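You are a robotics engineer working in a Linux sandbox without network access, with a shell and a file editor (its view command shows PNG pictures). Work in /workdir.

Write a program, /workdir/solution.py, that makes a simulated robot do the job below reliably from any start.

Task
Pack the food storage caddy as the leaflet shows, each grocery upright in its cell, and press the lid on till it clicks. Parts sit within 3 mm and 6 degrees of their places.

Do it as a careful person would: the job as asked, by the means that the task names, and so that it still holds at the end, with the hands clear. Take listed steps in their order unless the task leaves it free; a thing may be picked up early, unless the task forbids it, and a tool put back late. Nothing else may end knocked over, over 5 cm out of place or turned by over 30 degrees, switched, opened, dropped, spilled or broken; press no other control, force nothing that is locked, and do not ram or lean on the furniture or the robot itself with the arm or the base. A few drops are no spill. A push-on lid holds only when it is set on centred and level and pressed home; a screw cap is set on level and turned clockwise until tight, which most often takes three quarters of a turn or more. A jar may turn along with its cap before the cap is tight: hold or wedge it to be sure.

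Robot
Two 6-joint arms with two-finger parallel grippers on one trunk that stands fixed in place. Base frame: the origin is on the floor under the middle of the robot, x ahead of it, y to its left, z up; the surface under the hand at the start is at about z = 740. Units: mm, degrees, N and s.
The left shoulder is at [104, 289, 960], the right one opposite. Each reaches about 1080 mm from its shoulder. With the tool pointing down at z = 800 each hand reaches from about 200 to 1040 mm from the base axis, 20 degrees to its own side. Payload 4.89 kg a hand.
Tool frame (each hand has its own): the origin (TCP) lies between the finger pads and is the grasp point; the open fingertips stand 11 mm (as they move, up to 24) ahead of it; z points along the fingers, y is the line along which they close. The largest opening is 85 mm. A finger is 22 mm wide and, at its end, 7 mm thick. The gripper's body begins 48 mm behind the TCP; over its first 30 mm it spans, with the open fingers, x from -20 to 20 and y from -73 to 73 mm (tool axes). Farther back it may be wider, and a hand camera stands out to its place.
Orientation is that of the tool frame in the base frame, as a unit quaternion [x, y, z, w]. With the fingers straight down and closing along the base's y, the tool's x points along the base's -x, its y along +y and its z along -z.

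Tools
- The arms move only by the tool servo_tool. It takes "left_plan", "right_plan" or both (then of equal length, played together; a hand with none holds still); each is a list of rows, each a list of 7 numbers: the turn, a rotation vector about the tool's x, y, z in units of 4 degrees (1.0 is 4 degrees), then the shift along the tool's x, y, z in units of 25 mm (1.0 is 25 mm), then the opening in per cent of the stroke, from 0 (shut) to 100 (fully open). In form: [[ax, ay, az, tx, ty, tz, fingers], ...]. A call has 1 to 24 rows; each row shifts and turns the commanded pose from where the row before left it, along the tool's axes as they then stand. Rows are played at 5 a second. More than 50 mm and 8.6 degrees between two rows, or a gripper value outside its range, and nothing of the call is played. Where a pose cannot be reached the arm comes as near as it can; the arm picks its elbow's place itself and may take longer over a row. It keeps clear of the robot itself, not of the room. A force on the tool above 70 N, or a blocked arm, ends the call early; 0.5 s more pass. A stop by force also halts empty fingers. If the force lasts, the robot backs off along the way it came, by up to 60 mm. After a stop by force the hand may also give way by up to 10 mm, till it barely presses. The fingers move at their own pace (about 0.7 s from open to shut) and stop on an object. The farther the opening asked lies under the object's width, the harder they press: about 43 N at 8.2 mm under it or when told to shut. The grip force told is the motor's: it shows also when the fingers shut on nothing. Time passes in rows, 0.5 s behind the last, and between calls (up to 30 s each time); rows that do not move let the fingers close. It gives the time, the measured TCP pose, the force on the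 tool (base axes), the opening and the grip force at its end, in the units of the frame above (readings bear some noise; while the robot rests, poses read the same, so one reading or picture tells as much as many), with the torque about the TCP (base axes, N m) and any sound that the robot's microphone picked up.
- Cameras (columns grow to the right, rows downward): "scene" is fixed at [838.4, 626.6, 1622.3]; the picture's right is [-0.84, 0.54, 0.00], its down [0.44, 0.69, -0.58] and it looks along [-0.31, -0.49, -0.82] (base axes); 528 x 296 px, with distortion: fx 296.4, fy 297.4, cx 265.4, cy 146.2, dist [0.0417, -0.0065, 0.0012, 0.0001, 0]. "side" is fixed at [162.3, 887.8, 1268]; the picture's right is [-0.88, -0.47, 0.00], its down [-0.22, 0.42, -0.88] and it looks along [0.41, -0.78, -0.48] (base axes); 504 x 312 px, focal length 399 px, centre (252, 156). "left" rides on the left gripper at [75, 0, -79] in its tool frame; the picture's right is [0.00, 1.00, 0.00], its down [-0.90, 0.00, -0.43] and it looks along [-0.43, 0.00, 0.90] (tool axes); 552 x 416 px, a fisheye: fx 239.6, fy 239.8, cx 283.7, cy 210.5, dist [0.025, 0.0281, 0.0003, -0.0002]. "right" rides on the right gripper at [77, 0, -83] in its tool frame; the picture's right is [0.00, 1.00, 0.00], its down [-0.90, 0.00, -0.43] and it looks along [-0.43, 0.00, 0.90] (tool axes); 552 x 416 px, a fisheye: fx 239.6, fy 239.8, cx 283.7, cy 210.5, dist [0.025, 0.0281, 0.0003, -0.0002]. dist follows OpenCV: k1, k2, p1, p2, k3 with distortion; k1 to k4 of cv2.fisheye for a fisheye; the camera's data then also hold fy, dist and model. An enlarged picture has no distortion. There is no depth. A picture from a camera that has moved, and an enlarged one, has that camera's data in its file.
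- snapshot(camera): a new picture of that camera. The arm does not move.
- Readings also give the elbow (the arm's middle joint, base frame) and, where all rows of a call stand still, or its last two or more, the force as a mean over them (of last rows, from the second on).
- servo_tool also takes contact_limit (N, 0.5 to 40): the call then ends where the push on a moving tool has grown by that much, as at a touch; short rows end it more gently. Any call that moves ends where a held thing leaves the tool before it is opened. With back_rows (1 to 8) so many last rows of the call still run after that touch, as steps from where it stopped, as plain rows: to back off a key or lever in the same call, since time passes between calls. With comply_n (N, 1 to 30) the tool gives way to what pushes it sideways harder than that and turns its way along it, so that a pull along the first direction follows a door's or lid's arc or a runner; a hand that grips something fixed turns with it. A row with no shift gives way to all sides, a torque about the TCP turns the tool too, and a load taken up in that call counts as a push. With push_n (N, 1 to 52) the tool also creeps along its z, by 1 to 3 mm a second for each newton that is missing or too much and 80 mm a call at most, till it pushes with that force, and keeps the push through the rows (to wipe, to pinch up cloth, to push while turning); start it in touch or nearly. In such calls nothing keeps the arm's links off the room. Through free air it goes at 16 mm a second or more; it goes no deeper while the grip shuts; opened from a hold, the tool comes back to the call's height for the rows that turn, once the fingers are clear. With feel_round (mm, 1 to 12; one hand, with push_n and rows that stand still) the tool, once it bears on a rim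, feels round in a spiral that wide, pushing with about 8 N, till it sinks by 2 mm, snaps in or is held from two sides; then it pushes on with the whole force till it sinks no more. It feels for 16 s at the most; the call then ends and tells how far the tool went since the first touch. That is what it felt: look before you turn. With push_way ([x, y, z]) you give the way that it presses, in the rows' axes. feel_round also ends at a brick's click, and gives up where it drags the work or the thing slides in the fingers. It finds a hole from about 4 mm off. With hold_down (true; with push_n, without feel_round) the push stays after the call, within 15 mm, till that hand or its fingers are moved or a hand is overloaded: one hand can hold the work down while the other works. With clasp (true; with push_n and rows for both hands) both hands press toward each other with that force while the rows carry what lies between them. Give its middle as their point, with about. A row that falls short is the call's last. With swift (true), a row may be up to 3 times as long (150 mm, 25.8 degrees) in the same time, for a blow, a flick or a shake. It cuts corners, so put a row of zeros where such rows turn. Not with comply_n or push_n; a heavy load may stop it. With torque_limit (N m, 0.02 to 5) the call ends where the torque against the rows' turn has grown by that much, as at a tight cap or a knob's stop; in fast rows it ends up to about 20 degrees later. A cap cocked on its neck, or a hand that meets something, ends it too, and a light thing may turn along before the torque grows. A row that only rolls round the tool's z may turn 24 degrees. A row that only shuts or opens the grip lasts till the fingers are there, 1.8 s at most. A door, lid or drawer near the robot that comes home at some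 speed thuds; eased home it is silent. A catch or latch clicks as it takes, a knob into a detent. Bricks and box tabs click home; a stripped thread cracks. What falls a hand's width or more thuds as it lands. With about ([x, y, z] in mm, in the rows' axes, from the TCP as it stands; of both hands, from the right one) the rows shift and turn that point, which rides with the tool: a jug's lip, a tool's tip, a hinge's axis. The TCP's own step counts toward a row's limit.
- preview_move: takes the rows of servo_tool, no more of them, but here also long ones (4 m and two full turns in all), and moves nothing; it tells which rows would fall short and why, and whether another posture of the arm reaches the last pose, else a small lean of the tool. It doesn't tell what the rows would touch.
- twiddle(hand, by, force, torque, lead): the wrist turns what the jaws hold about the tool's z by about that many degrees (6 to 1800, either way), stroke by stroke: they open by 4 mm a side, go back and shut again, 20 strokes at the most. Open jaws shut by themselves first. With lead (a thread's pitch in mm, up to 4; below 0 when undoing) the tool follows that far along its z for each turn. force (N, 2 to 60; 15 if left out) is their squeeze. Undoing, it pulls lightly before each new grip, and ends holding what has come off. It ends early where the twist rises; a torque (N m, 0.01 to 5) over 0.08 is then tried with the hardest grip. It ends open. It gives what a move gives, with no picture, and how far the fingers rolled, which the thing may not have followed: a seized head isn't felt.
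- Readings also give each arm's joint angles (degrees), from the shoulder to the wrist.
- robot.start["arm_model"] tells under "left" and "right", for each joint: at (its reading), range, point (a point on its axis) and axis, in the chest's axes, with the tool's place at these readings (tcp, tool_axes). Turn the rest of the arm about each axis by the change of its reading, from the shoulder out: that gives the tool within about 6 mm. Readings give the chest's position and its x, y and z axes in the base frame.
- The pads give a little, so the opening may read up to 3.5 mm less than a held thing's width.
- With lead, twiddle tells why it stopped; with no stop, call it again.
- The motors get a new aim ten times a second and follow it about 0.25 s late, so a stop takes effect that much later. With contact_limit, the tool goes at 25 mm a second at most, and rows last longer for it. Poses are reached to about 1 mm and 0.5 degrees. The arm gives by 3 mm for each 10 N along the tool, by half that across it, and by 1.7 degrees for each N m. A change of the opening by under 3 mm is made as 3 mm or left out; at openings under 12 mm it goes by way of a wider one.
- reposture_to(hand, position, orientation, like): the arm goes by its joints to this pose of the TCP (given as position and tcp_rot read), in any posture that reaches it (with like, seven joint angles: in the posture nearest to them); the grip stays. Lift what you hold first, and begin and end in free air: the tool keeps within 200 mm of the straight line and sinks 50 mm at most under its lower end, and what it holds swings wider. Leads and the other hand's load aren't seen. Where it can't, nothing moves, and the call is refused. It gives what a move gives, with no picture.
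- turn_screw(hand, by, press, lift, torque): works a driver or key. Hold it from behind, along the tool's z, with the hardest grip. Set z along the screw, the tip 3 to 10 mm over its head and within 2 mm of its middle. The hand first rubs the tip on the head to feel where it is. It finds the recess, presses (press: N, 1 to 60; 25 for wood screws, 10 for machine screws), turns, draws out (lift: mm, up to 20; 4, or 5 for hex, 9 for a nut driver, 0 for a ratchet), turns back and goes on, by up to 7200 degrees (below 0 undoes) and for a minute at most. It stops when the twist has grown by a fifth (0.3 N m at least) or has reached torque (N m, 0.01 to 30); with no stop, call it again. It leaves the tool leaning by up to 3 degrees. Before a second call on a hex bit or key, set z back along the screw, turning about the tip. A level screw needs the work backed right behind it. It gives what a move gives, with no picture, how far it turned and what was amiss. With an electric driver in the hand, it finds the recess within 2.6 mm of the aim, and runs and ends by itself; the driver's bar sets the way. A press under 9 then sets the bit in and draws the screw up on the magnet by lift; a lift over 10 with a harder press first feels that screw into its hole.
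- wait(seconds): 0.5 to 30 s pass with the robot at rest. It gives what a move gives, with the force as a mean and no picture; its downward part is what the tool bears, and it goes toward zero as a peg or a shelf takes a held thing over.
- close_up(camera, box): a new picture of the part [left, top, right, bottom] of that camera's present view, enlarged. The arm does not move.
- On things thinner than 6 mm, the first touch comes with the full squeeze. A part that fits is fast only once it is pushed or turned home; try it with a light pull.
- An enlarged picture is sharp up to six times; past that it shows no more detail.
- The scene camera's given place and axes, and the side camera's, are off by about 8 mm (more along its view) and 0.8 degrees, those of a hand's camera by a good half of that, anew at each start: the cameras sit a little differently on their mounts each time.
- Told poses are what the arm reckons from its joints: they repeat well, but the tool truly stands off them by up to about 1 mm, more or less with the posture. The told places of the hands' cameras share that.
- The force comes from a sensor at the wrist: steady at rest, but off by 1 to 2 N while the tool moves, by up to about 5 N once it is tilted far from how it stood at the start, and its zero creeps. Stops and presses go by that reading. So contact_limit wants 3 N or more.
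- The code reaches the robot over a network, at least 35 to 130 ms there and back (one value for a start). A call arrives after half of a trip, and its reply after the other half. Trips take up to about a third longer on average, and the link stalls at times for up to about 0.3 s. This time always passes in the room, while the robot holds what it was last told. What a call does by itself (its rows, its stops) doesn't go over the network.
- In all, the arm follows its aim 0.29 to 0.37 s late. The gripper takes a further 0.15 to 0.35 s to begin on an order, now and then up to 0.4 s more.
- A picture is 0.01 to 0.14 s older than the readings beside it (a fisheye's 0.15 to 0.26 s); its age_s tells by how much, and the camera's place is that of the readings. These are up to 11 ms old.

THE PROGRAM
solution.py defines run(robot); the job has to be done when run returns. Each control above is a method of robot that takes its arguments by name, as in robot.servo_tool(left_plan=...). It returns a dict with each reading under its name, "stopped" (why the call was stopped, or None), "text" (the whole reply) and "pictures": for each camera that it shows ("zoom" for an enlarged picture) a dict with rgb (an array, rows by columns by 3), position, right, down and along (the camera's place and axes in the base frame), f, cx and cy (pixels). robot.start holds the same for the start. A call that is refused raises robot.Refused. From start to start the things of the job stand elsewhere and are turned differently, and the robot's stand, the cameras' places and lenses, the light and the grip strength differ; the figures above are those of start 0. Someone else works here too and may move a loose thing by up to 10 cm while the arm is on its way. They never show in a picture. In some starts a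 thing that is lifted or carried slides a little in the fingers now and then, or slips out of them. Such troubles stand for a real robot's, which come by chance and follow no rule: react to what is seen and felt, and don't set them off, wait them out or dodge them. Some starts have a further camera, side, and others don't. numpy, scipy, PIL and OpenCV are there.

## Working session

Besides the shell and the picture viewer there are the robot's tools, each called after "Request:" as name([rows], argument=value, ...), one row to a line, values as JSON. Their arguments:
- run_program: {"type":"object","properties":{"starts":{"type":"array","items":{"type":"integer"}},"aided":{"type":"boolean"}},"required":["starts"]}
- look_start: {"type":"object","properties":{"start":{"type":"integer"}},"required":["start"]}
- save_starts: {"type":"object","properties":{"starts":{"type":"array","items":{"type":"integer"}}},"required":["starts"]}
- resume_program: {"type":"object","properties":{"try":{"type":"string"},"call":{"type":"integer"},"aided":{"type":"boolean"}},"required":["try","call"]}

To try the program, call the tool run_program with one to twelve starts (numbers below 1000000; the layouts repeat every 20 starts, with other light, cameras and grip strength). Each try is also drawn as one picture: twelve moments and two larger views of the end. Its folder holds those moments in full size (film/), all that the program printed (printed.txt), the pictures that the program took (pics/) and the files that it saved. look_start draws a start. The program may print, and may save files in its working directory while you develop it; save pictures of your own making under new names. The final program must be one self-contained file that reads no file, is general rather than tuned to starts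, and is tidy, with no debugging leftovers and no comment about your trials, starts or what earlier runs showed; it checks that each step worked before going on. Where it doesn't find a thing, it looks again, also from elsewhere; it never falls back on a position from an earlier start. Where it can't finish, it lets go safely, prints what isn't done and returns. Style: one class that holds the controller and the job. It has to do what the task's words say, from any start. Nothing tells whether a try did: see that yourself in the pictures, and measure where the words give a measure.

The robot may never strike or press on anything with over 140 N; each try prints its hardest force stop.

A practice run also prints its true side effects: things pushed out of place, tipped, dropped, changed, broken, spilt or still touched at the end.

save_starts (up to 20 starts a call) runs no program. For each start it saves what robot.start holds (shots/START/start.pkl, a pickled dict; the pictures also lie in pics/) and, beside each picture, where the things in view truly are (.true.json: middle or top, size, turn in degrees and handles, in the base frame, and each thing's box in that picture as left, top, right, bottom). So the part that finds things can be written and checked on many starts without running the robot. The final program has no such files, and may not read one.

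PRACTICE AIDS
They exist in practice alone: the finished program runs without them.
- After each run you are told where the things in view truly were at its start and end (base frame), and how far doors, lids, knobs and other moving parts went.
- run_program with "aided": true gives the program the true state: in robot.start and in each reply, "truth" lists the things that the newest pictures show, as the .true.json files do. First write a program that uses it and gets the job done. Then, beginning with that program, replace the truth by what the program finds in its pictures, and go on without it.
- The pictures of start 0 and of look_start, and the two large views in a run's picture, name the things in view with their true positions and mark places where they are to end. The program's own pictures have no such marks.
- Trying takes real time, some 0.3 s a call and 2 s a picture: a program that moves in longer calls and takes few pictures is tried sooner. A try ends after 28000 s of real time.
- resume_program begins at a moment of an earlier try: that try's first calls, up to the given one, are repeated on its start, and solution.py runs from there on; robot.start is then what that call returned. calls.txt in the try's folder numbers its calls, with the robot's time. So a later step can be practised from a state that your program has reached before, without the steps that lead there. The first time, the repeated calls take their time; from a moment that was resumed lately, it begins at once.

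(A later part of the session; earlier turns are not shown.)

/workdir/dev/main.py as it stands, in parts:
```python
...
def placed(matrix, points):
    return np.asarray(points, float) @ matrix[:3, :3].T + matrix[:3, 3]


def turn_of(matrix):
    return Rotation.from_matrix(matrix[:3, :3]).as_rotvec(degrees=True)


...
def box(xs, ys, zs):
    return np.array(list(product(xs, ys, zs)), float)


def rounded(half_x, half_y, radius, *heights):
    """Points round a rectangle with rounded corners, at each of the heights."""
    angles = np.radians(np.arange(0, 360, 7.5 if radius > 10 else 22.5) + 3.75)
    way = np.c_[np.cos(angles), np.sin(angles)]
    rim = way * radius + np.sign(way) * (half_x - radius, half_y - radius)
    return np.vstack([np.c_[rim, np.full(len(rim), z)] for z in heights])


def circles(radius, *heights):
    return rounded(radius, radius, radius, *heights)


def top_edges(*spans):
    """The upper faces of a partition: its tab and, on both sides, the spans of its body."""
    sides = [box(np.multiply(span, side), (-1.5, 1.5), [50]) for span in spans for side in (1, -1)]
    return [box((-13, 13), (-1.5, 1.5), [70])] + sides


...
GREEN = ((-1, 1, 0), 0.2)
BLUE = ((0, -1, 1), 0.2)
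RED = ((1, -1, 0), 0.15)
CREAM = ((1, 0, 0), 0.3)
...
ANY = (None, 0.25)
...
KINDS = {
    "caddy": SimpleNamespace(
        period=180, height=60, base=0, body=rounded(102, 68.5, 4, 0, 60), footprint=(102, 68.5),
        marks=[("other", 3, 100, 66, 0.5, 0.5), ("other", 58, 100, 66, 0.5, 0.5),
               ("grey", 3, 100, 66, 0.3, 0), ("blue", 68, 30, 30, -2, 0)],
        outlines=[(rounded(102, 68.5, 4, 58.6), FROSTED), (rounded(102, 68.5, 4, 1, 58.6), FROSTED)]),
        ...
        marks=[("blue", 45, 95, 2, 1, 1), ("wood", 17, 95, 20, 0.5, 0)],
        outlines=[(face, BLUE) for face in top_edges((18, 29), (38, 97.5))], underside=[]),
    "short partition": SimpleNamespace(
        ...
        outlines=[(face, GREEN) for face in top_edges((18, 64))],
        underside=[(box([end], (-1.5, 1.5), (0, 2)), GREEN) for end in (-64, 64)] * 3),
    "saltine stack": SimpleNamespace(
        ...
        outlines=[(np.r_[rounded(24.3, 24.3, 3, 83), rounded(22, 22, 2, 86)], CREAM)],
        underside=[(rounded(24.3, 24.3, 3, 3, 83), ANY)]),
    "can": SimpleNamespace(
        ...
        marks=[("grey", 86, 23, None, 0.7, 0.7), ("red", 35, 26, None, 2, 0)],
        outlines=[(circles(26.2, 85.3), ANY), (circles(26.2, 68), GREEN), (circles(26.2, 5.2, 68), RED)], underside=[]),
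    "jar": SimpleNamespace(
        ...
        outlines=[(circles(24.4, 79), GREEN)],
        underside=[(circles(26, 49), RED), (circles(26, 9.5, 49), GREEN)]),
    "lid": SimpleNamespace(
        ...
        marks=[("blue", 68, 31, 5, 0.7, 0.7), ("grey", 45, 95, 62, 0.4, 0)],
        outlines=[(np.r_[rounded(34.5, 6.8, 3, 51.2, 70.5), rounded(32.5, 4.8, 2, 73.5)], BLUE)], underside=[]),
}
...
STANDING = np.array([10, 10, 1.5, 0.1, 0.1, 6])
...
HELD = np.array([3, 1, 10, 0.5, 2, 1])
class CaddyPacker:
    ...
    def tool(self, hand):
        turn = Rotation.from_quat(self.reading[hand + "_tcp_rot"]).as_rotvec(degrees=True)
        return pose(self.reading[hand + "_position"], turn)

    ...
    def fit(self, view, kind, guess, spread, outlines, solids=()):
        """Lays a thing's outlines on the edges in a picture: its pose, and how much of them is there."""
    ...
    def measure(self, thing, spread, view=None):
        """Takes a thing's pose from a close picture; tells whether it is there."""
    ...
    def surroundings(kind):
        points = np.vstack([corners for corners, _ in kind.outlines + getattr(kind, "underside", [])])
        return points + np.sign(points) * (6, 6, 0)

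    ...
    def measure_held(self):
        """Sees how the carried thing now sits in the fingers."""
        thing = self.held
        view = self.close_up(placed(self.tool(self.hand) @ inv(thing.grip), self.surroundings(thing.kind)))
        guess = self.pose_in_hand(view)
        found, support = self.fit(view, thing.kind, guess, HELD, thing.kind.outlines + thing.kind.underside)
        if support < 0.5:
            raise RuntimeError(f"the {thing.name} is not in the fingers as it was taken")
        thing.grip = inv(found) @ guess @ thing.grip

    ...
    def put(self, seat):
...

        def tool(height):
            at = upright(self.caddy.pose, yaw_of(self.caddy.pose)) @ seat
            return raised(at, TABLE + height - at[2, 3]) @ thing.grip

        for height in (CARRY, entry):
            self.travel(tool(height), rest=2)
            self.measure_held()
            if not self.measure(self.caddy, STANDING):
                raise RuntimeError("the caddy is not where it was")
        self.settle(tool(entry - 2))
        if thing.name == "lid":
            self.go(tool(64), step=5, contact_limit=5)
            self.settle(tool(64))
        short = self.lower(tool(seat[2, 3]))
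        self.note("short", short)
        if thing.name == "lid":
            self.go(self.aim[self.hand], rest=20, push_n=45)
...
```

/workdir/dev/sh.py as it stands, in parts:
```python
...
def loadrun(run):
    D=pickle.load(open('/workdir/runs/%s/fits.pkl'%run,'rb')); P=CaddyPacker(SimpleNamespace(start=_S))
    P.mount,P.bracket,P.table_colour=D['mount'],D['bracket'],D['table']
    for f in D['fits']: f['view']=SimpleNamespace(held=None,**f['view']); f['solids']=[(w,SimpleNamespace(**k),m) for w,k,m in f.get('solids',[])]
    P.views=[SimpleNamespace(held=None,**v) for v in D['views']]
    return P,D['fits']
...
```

```bash
cd /workdir && cat dev/tail.py dev/mk.sh dev/sh.py dev/refit.py dev/t1.py dev/tr.py dev/mont.py
```

```text
# ======== development only
import pickle, traceback, time
np.set_printoptions(suppress=True, precision=2, linewidth=220)
class Dev(CaddyPacker):
    def __init__(s, robot):
        s.f = open('log.txt', 'w'); s.fits = []; s.truth = []; s.calls = 0
        class Wrap:
            start = robot.start; Refused = robot.Refused
            def __getattr__(w, name):
                def call(**kw):
                    r = getattr(robot, name)(**kw); s.calls += 1
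                    if r.get('truth'): s.truth = r['truth']
                    for k in r:
                        if any(x in k for x in ('sound', 'heard', 'slid', 'slip', 'left the')): s.note('   KEY', k, r[k])
                    return r
                return call
        super().__init__(Wrap())
    def note(s, *a): print('[%d]' % s.calls, *a, file=s.f, flush=True)
    def move(s, goal, **kw):
        r = super().move(goal, **kw); h = s.hand; e = inv(goal) @ s.tool(h); d = s.reading
        s.note('  mv', h[0], goal[:3, 3].round(1), 'yaw %.1f' % yaw_of(goal), {k: v for k, v in kw.items() if k not in ('rest', 'step')} or '', 'e', e[:3, 3].round(1), turn_of(e).round(1), 'F', d[h + '_ft_force'], 'w', d[h + '_gripper_width'], d[h + '_grasp_force'], 't', d['clock'], 'STOP ' + r if r else '')
        if r: s.note('   TEXT', ' | '.join(l for l in d['text'].split('\n') if not l.startswith(('left_', 'right_', 'chest', 'clock')) and 'joints allow' not in l)[:600])
        return r
    def fit(s, view, kind, guess, spread, outlines, solids=(), **kw):
        at, sup = super().fit(view, kind, guess, spread, outlines, solids, **kw)
        name = [n for n, k in KINDS.items() if k is kind]; name = name[0] if name else 'other'
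        e = inv(guess) @ at; key = name.split()[0]
        full = {'caddy': 'storage caddy', 'lid': 'caddy lid', 'can': 'tomato paste can', 'jar': 'salsa jar'}.get(name, name)
        tt = [t for t in s.truth if t['name'] == full]; mid = placed(at, (0, 0, kind.height / 2)); tx = ''; tr = None
        if tt:
            tr = min(tt, key=lambda t: norm(np.array(t['centre']) - mid)); tool = view.told @ inv(s.bracket[view.hand])
            tx = 'true-est(tool) %s yaw %.1f tilt %s' % (((np.array(tr['centre']) - mid) @ tool[:3, :3]).round(1), wrapped(tr['yaw'] - yaw_of(at), kind.period or 1e-3), tr.get('tilt'))
        s.note(' FIT', len(s.fits), name, 'HELD' if s.held and s.held.kind is kind else '', 'sup %.2f' % sup, 'd', e[:3, 3].round(1), turn_of(e).round(1), 'at', at[:3, 3].round(1), tx)
        s.fits.append(dict(view={k: v for k, v in vars(view).items() if k not in ('held', 'clear')}, name=name, guess=guess, spread=spread, outlines=outlines, solids=[(w, vars(k), m) for w, k, m in solids], at=at, sup=sup, truth=tr, held=bool(s.held and s.held.kind is kind), kw=kw))
        return at, sup
    def plan(s, thing, target, *a, **kw):
        p = super().plan(thing, target, *a, **kw)
        s.note(' plan', thing.name, thing.pose[:2, 3], '->', target[:2, 3], 'cost %.2f' % p.cost, *((p.hand, 'take %.0f' % yaw_of(p.take), 'put %.0f' % yaw_of(target @ p.turn), 'lean %.0f' % np.degrees(np.arcsin(p.grip[0, 2]))) if p.cost < 1e9 else ()))
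        return p
    def save(s):
        pickle.dump(dict(fits=s.fits, mount=s.mount, bracket=s.bracket, table=s.table_colour, views=[{k: v for k, v in vars(w).items() if k not in ('held', 'colours', 'clear')} for w in getattr(s, 'views', [])]), open('fits.pkl', 'wb'))
def run(robot):
    d = Dev(robot)
    try: d.do_job()
    except Exception: d.note(traceback.format_exc()); print(traceback.format_exc()[-300:])
    d.save()
cd /workdir; cat dev/main.py dev/tail.py $1 > solution.py; python -m py_compile solution.py
import sys; sys.path.insert(0,'/workdir/dev')
from main import *
import pickle
from mont import mont
np.set_printoptions(suppress=True,precision=2,linewidth=200)
_S=pickle.load(open('/workdir/shots/0/start.pkl','rb'))
def loadrun(run):
    D=pickle.load(open('/workdir/runs/%s/fits.pkl'%run,'rb')); P=CaddyPacker(SimpleNamespace(start=_S))
    P.mount,P.bracket,P.table_colour=D['mount'],D['bracket'],D['table']
    for f in D['fits']: f['view']=SimpleNamespace(held=None,**f['view']); f['solids']=[(w,SimpleNamespace(**k),m) for w,k,m in f.get('solids',[])]
    P.views=[SimpleNamespace(held=None,**v) for v in D['views']]
    return P,D['fits']
def draw(P,v,kind,at,txt='',outl=None,solids=(),zoom=1):
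    im=np.ascontiguousarray(v.rgb[...,::-1]); cl=v.clear=P.unhidden(v); im[cl<.5]=(im[cl<.5]*.8+[0,0,25]).astype(np.uint8)
    im=cv2.resize(im,None,fx=zoom,fy=zoom,interpolation=cv2.INTER_CUBIC)
    for t,px,n,s in P.edge_points(v,outl or kind.outlines,at,[(at,kind,-.6),*solids]):
        for q in px[::2]: cv2.circle(im,tuple(int(x) for x in ((q+.5)*zoom-.5)*16),14,(0,255,255),-1,cv2.LINE_AA,4)
    cv2.putText(im,txt,(4,16),0,0.55,(255,0,255),2); return im
if __name__=='__main__':
    ims=[]
    for a in sys.argv[1:]:
        if 'start' in a: P,F=loadrun(a); continue
        f=F[int(a)]; ims.append(draw(P,f['view'],KINDS.get(f['name']),f['at'],'%s %s %.2f'%(a,f['name'],f['sup']),f.get('outlines'),f['solids']))
    mont(ims,min(3,len(ims)) if len(ims)!=4 else 2,'/workdir/v/a.png')
from sh import *
import time
ims=[]
for a in sys.argv[1:]:
    if 'start' in a: P,F=loadrun(a); continue
    f=F[int(a)]; k=KINDS[f['name']]; o=k.outlines+(k.underside if f['held'] else []); t=time.time()
    sp=HELD if f['held'] else f['spread']
    at,s=P.fit(f['view'],k,f['guess'],sp,o,f['solids']); e=inv(f['guess'])@at; tool=f['view'].told@inv(P.bracket[f['view'].hand])
    print(a,f['name'],f['held'],'%.2f'%s,e[:3,3],turn_of(e),'true-est',(np.array(f['truth']['centre'])-placed(at,(0,0,k.height/2)))@tool[:3,:3] if f['truth'] else '','%.1fs'%(time.time()-t))
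    ims.append(draw(P,f['view'],k,at,'%s %.2f'%(a,s),o,f['solids']))
mont(ims[:6],3,'/workdir/v/a.png')
import sys,time; sys.path.insert(0,'dev')
from main import *
import base,pickle
from mont import mont
from tr import truth
np.set_printoptions(suppress=True,precision=2,linewidth=200)
def packer(n):
    return CaddyPacker(SimpleNamespace(start=pickle.load(open('shots/%d/start.pkl'%n,'rb'))))
def conv(P,v,gap=85.):
    told=np.eye(4); told[:3,:3]=v.R0; told[:3,3]=v.tcp
    eye=np.eye(4); eye[:3,:3]=v.R; eye[:3,3]=v.p; P.mount[v.hand]=inv(told)@eye
    return SimpleNamespace(hand=v.hand,told=told,rgb=v.rgb,gap=gap,held=None,focal=v.f,centre=v.c,bend=None if v.dist is None else list(v.dist))
def draw(P,v,kind,at,txt='',blocks=()):
    im=np.ascontiguousarray(v.rgb[...,::-1]); cl=P.unhidden(v,blocks); im[cl<.5]=im[cl<.5]//2+np.uint8([0,0,50])
    for t,px,n,s in P.edge_points(v,kind,at,cl):
        for q in px[::2]: im[min(int(round(q[1])),551),min(int(round(q[0])),551)]=(255,0,255)
    cv2.putText(im,txt,(4,16),0,0.55,(0,255,255),1); return im
if __name__=='__main__':
    P=packer(0); V=[conv(P,v) for v in base.load('runs/004_start0/views.pkl')]
    for v in V[:8]: P.colours(v)
    P.table_colour['left']=np.median([v.table for v in V[:8]],0); print(P.table_colour)
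    T=truth(0); ims=[]
    rng=np.random.default_rng(1)
    for i,name,k in[(8,'caddy',0),(9,'caddy',0),(18,'long partition',0),(18,'short partition',0),(21,'long partition',0),(21,'short partition',0),(21,'short partition',1),(23,'lid',0),(24,'lid',0),(27,'can',0),(28,'can',0),(29,'saltine stack',0),(30,'saltine stack',0),(31,'jar',0),(32,'jar',0)]:
        v=V[i]; kind=KINDS[name]
        tt=[(c,y) for kk,c,y in T if kk==name.split()[0]]
        if name!='short partition': tt.sort(key=lambda t:norm(P.project(v,t[0]+[0,0,40])-276))
        c,y=tt[k]; G=pose((c[0],c[1],TABLE+kind.base),(0,0,y)); sp=LEANING if 'part' in name else STANDING
        out=[]
        for rep in range(3):
            t=time.time(); at,s=P.fit(v,kind,G@pose((*rng.uniform(-6,6,2),0),(0,0,rng.uniform(-3,3))),sp); e=inv(G)@at
            out.append('%s %s %.2f'%(e[:3,3],turn_of(e),s))
        print(i,name,' | '.join(out),'%.2fs'%(time.time()-t)); ims.append(draw(P,v,kind,at,name))
    mont(ims[:12],4,'v/a.png',0.9)
import json,glob,numpy as np
NAMES={'storage caddy':'caddy','long partition':'long','short partition':'short','tomato paste can':'can','saltine stack':'saltine','salsa jar':'jar','caddy lid':'lid','partition block':'rack'}
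def truth(n):
    out=[]
    for f in glob.glob('/workdir/shots/%d/pics/*.true.json'%(n%20)):
        d=json.load(open(f)); d=d if isinstance(d,list) else d.get('things',d)
        for t in d:
            if t['name'] in NAMES:
                k=NAMES[t['name']]; c=np.array(t['centre'],float)
                if not any(o[0]==k and np.linalg.norm(o[1]-c)<5 for o in out): out.append((k,c,t.get('yaw')))
    return sorted(out,key=lambda o:o[0])
if __name__=='__main__':
    for n in range(20): print(n,' '.join('%s(%d,%d,%d)'%(k[:3],c[0],c[1],y) for k,c,y in truth(n) if k not in('short','long')))
import cv2,sys,numpy as np
def mont(ims,cols=3,out=None,size=None):
    H=max(i.shape[0] for i in ims); W=max(i.shape[1] for i in ims)
    ims=[cv2.copyMakeBorder(i,0,H-i.shape[0],0,W-i.shape[1],cv2.BORDER_CONSTANT) for i in ims]
    while len(ims)%cols: ims.append(np.zeros_like(ims[0]))
    m=np.vstack([np.hstack(ims[i:i+cols]) for i in range(0,len(ims),cols)])
    if size: m=cv2.resize(m,None,fx=size,fy=size,interpolation=cv2.INTER_AREA if size<1 else cv2.INTER_CUBIC)
    if out: cv2.imwrite(out,m)
    return m
if __name__=='__main__':
    out,cols=sys.argv[1],int(sys.argv[2])
    mont([cv2.imread(f) for f in sys.argv[3:]],cols,out)
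def plane(v,proj,o,ex,ey,xr,yr,ppm,grid=10,gamma=1.0):
    o,ex,ey=[np.array(a,float) for a in(o,ex,ey)]
    X,Y=np.meshgrid(xr[0]+np.arange(int((xr[1]-xr[0])*ppm))/ppm,yr[1]-np.arange(int((yr[1]-yr[0])*ppm))/ppm)
    uv=proj(v,o+X[...,None]*ex+Y[...,None]*ey).astype(np.float32)
    im=cv2.remap(np.ascontiguousarray(v.rgb[...,::-1]),uv[...,0],uv[...,1],cv2.INTER_CUBIC)
    im=(255*(im/255.)**gamma).astype(np.uint8)
    if grid:
        for x in range(int(np.ceil(xr[0]/grid))*grid,int(xr[1]),grid):
            c=int(round((x-xr[0])*ppm)); im[::5,c]=(0,0,255); cv2.putText(im,str(x),(c+1,10),0,0.35,(0,255,255),1)
        for y in range(int(np.ceil(yr[0]/grid))*grid+grid*(yr[0]%grid==0),int(yr[1])+1,grid):
            c=min(int(round((yr[1]-y)*ppm)),im.shape[0]-1); im[c,::5]=(0,0,255); cv2.putText(im,str(y),(1,c-1),0,0.35,(0,255,255),1)
    return im
```

```bash
cd /workdir && grep -v ' mv ' runs/008_start0/log.txt | grep -i 'can' | cut -c1-200 && python dev/refit.py 008_start0 42 44 50 52 40 41
```

```text
[221]  plan can [ 377. -102.] -> [483.2  193.43] cost 0.20 left take -0 put -44 lean 0
[221]  plan can [707. 162.] -> [483.2  193.43] cost 0.20 left take -0 put -44 lean 0
[224]  FIT 40 can  sup 0.99 d [-3.3  0.5  0.5] [ 0.  -0.  -0.1] at [ 373.7 -101.5  740.5] true-est(tool) [-0.3 -0.5  0.5] yaw 0.0 tilt 0
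[226]  FIT 41 can  sup 0.99 d [-0.2  0.1 -0.1] [ 0.  -0.   0.3] at [ 373.5 -101.4  740.4] true-est(tool) [-0.5 -0.6  0.4] yaw -0.0 tilt 0
[241]  FIT 42 can HELD sup 0.98 d [0.7 0.2 0.1] [-0.1  0.8  0. ] at [483.5 193.3 864.5] true-est(tool) [ 0.7 -0.6 -0.5] yaw 0.0 tilt 0
[244]  FIT 44 can HELD sup 0.98 d [-0.1  0.   0.1] [-0.  -0.1 -0. ] at [483.1 193.  836.9] true-est(tool) [ 0.  -0.2 -0.1] yaw 0.0 tilt 1
[254]  FIT 47 can  sup 0.87 d [-0.5  0.2  0.3] [ 0.  -0.   0.2] at [483.1 193.9 744.6] true-est(tool) [ 0.1 -0.   0.6] yaw 0.0 tilt 0
[254] RESULT can [-0.96  0.22  2.2 ] [-0.01 -0.04  0.28]
[254]  plan can [707. 162.] -> [550.62 193.87] cost 0.21 left take -0 put 46 lean 0
[257]  FIT 48 can  sup 1.00 d [ 1.2 -0.   0.6] [-0.   0.   0.2] at [708.2 162.  740.6] true-est(tool) [0.2 0.  0.6] yaw 0.0 tilt 0
[259]  FIT 49 can  sup 0.94 d [0.2 0.1 0.2] [-0.  -0.   0.5] at [708.3 162.  740.9] true-est(tool) [ 0.3 -0.   0.9] yaw 0.0 tilt 0
[274]  FIT 50 can HELD sup 0.93 d [-0.3  0.4 -0.5] [-0.   0.2  0. ] at [549.6 193.9 863.3] true-est(tool) [-0.1 -0.1 -0.7] yaw 0.0 tilt 0
[277]  FIT 52 can HELD sup 0.96 d [-1.1  0.   3.2] [0.1 1.6 0. ] at [548.8 194.1 839.3] true-est(tool) [ 0.3 -0.8  3.3] yaw 0.0 tilt 1
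RuntimeError: the can does not go down
42 can True 0.94 [ 1.71  0.3  -6.62] [-0.07  1.55 -0.03] true-est [ 2.29 -0.67 -7.21] 0.2s
44 can True 0.93 [ 0.91  0.06 -6.51] [ 0.02  0.78 -0.03] true-est [ 1.55 -0.21 -6.78] 0.2s
50 can True 0.99 [-0.25  0.38 -1.93] [-0.02  0.34  0.  ] true-est [ 0.03 -0.13 -2.11] 0.2s
52 can True 0.97 [ 0.84 -0.04 -6.85] [ 0.02  1.06 -0.03] true-est [ 1.8  -0.78 -6.75] 0.2s
40 can False 0.95 [-3.09  0.6  -1.35] [-0.02  0.01 -0.68] true-est [-0.07 -0.62 -1.35] 0.2s
41 can False 0.95 [-0.28  0.13 -0.38] [-0.   -0.01  0.12] true-est [-0.58 -0.62  0.12] 0.2s
```

View /workdir/v/a.png

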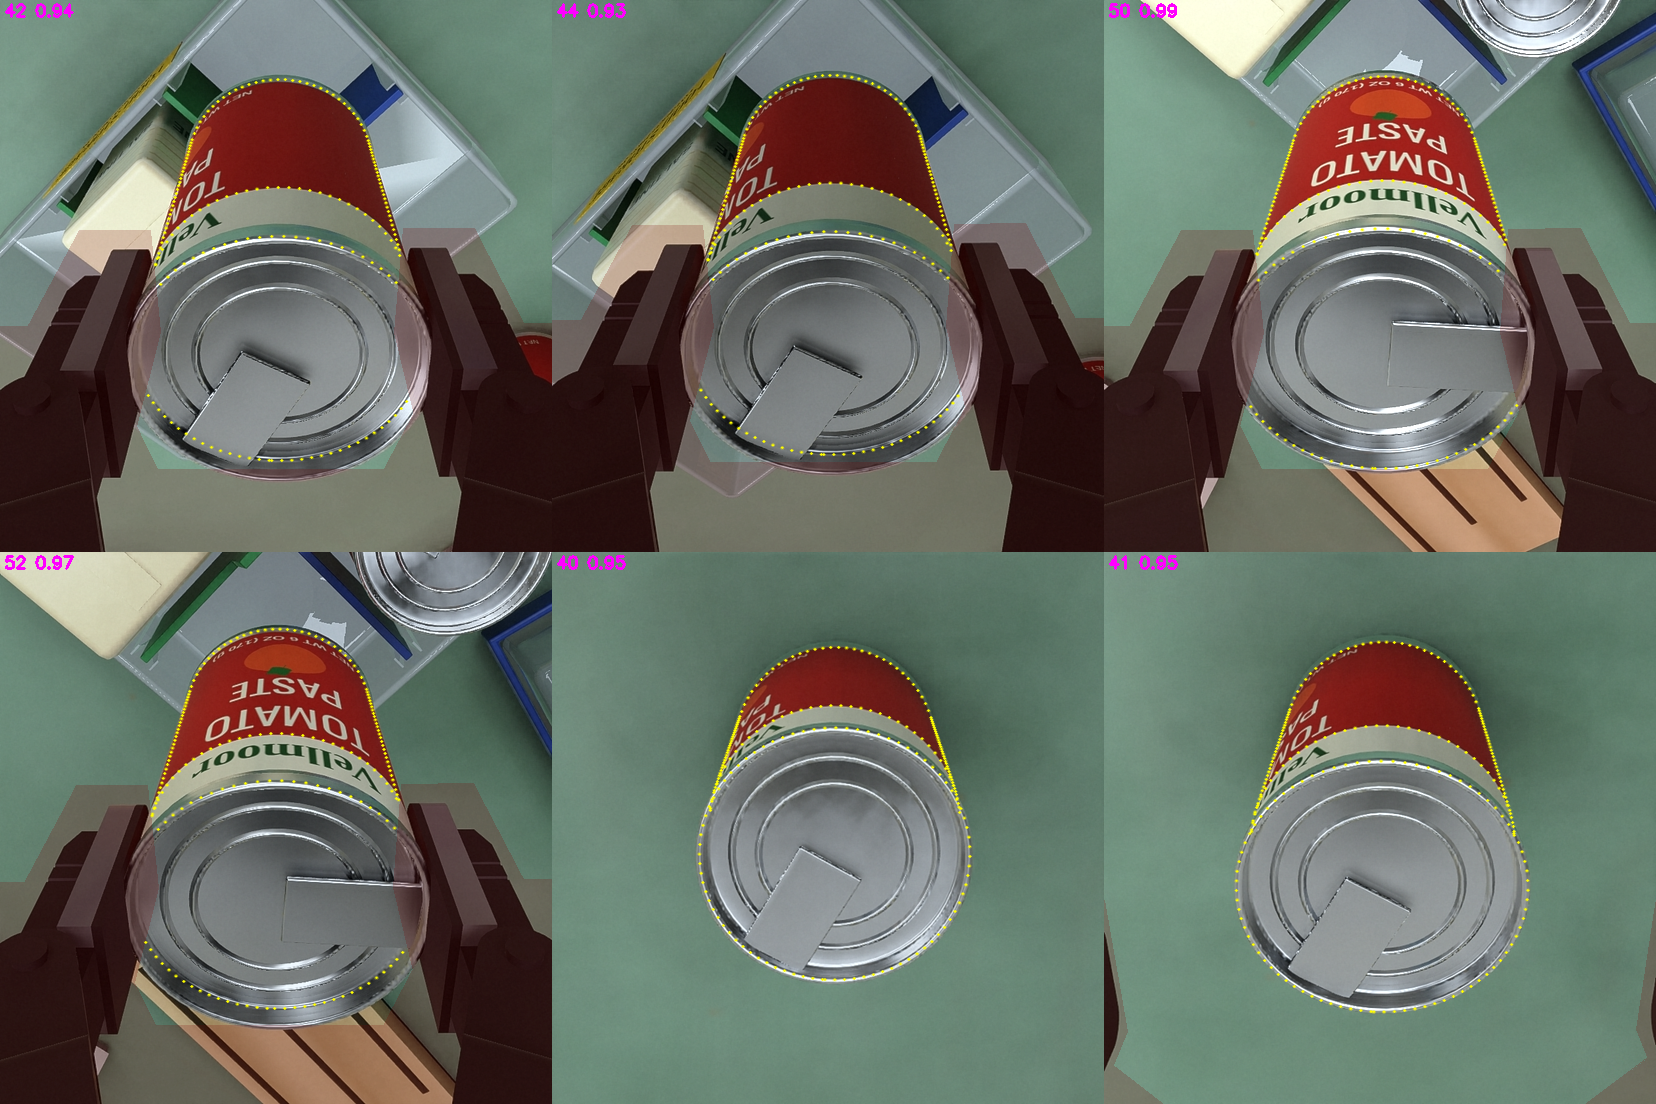

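```bash
cd /workdir && cat > dev/b1.py <<'E'
from sh import *
P,F=loadrun('008_start0'); k=KINDS['can']
for nm,mk in dict(label=lambda r:[(circles(r,68),GREEN),(circles(r,5.2,68),RED)]).items():
  for r in (25.8,26.0,26.2,26.4):
    for sp in (HELD,np.array([1.5,1,10,.5,1,1])):
      out=[]
      for i in (42,44,50,52):
        f=F[i]; at,s=P.fit(f['view'],k,f['guess'],sp,mk(r),f['solids']); tool=f['view'].told@inv(P.bracket[f['view'].hand])
        out.append('%s p%.1f s%.2f'%(((np.array(f['truth']['centre'])-placed(at,(0,0,k.height/2)))@tool[:3,:3]).round(1),turn_of(inv(f['guess'])@at)[1],s))
      print(nm,r,sp[0],' | '.join(out))
for i in (40,41,42,44,47,48,50): print(F[i]['truth'])
E
cd dev && python b1.py
```

```text
label 25.8 3.0 [-0.5 -0.7 -0.3] p0.1 s0.99 | [-1.3 -0.2  0.4] p-0.8 s0.97 | [-1.2 -0.2 -0.1] p-0.2 s0.99 | [-0.9 -0.9  0.5] p-0.4 s0.99
label 25.8 1.5 [-0.5 -0.7 -0.2] p0.0 s0.99 | [-1.1 -0.2 -0.2] p-0.7 s0.98 | [-1.1 -0.2 -0.4] p-0.2 s0.98 | [-0.8 -0.9  0.3] p-0.3 s0.99
label 26.0 3.0 [ 0.1 -0.7 -1.4] p0.2 s0.98 | [-0.7 -0.2 -0.6] p-0.7 s0.98 | [-0.6 -0.2 -1.1] p-0.1 s0.99 | [-0.3 -0.9 -0.5] p-0.3 s0.99
label 26.0 1.5 [ 0.  -0.7 -1.1] p0.1 s0.98 | [-0.6 -0.2 -0.9] p-0.6 s0.97 | [-0.6 -0.1 -1.2] p-0.1 s0.99 | [-0.3 -0.9 -0.7] p-0.2 s0.99
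label 26.2 3.0 [ 0.7 -0.7 -2.3] p0.3 s0.98 | [-0.1 -0.2 -1.5] p-0.6 s0.97 | [-0.  -0.1 -2.1] p0.1 s0.99 | [ 0.3 -0.8 -1.5] p-0.1 s0.99
label 26.2 1.5 [ 0.6 -0.7 -1.8] p0.3 s0.97 | [-0.  -0.2 -1.8] p-0.5 s0.97 | [-0.  -0.1 -2.1] p0.0 s0.99 | [ 0.3 -0.8 -1.5] p-0.1 s0.99
label 26.4 3.0 [ 1.3 -0.7 -3.3] p0.5 s0.99 | [ 0.5 -0.2 -2.5] p-0.4 s0.97 | [ 0.6 -0.1 -3.1] p0.2 s0.99 | [ 0.8 -0.8 -2.5] p-0.0 s0.99
label 26.4 1.5 [ 1.1 -0.7 -2.6] p0.4 s0.97 | [ 0.5 -0.2 -2.6] p-0.3 s0.97 | [ 0.5 -0.1 -2.9] p0.1 s0.99 | [ 0.8 -0.8 -2.4] p0.0 s0.99
{'name': 'tomato paste can', 'centre': [374.0, -102.0, 783.0], 'size': [52.0, 52.0, 86.0], 'yaw': -31.0, 'tilt': 0, 'foot_top_z': [740.0, 826.0]}
{'name': 'tomato paste can', 'centre': [374.0, -102.0, 783.0], 'size': [52.0, 52.0, 86.0], 'yaw': -31.0, 'tilt': 0, 'foot_top_z': [740.0, 826.0]}
{'name': 'tomato paste can', 'centre': [483.0, 193.0, 908.0], 'size': [52.0, 52.0, 86.0], 'yaw': -74.0, 'tilt': 0, 'foot_top_z': [865.0, 951.0]}
{'name': 'tomato paste can', 'centre': [483.0, 193.0, 880.0], 'size': [52.0, 52.0, 86.0], 'yaw': -74.0, 'tilt': 1, 'foot_top_z': [837.0, 924.0]}
{'name': 'tomato paste can', 'centre': [483.0, 194.0, 787.0], 'size': [52.0, 52.0, 86.0], 'yaw': -75.0, 'tilt': 0, 'foot_top_z': [744.0, 830.0]}
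{'name': 'tomato paste can', 'centre': [708.0, 162.0, 783.0], 'size': [52.0, 52.0, 86.0], 'yaw': 86.0, 'tilt': 0, 'foot_top_z': [740.0, 826.0]}
{'name': 'tomato paste can', 'centre': [550.0, 194.0, 907.0], 'size': [52.0, 52.0, 86.0], 'yaw': 131.0, 'tilt': 0, 'foot_top_z': [863.0, 950.0]}
```

```bash
cd /workdir && python - <<'E'
import re
s=open('dev/main.py').read()
s=s.replace('''        outlines=[(face, BLUE) for face in top_edges((18, 29), (38, 97.5))], underside=[]),''','''        outlines=[(face, BLUE) for face in top_edges((18, 29), (38, 97.5))], carried=None),''')
s=s.replace('''        underside=[(box([end], (-1.5, 1.5), (0, 2)), GREEN) for end in (-64, 64)] * 3),''','''        carried=[(face, GREEN) for face in top_edges((18, 64)) + [box([end], (-1.5, 1.5), (0, 2)) for end in (-64, 64)] * 3]),''')
s=s.replace('''        underside=[(rounded(24.3, 24.3, 3, 3, 83), ANY)]),''','''        carried=[(np.r_[rounded(24.3, 24.3, 3, 83), rounded(22, 22, 2, 86)], CREAM), (rounded(24.3, 24.3, 3, 3, 83), ANY)]),''')
s=s.replace('''        outlines=[(circles(26.2, 85.3), ANY), (circles(26.2, 68), GREEN), (circles(26.2, 5.2, 68), RED)], underside=[]),''','''        outlines=[(circles(26.2, 85.3), ANY), (circles(25.9, 68), GREEN), (circles(25.9, 5.2, 68), RED)],
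        carried=[(circles(25.9, 68), GREEN), (circles(25.9, 5.2, 68), RED)]),''')
s=s.replace('''        underside=[(circles(26, 49), RED), (circles(26, 9.5, 49), GREEN)]),''','''        carried=[(circles(24.4, 79), GREEN), (circles(26, 49), RED), (circles(26, 9.5, 49), GREEN)]),''')
s=s.replace('''BLUE)], underside=[]),''','''BLUE)], carried=None),''')
s=s.replace('''kind.outlines + getattr(kind, "underside", [])])''','''kind.outlines + (getattr(kind, "carried", None) or [])])''')
s=s.replace('''thing.kind.outlines + thing.kind.underside)''','''thing.kind.carried or thing.kind.outlines)''')
s=s.replace('''            if not self.measure(self.caddy, STANDING):
                raise''','''            if not self.measure(self.caddy, STANDING) and thing.name != "lid":
                raise''')
open('dev/main.py','w').write(s)
t=open('dev/tail.py').read()
t=t.replace('''                    if r.get('truth'): s.truth = r['truth']
''','''                    if r.get('truth'): s.truth = r['truth']; s.watch(r)
''')
t=t.replace('''    def note(s, *a)''','''    def watch(s, r):
        s.known = getattr(s, 'known', []); s.trace = getattr(s, 'trace', [])
        rd = r if 'left_position' in r else s.reading
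        s.trace.append((s.calls, s.hand, s.held and s.held.name, {k: v for k, v in rd.items() if k not in ('pictures', 'text', 'truth', 'arm_model')}, r['truth']))
        names = {t['name'] for t in r['truth']}
        for n in names:
            now = [t for t in r['truth'] if t['name'] == n and 'centre' in t]; old = [t for t in s.known if t['name'] == n]
            for t in now:
                c = np.array(t['centre'])
                if s.held and s.hand and norm(placed(inv(s.tool(s.hand)), c)) < 75 and s.held.name.split()[0] in n: continue
                d = min([norm(c - o['centre']) for o in old] or [0])
                if d > 4: s.note('   MOVED', n, c, 'yaw', t.get('yaw'), 'tilt', t.get('tilt'), 'nearest before %.0f' % d)
                if d > 4 or not old: s.known.append(t)
    def note(s, *a)''')
t=t.replace("pickle.dump(dict(fits=s.fits,","pickle.dump(dict(trace=getattr(s, 'trace', []), fits=s.fits,")
open('dev/tail.py','w').write(t)
r=open('dev/refit.py').read().replace("o=k.outlines+(k.underside if f['held'] else [])","o=(k.carried if f['held'] else None) or k.outlines")
open('dev/refit.py','w').write(r)
E
sh dev/mk.sh
```

```text
(no output)
```

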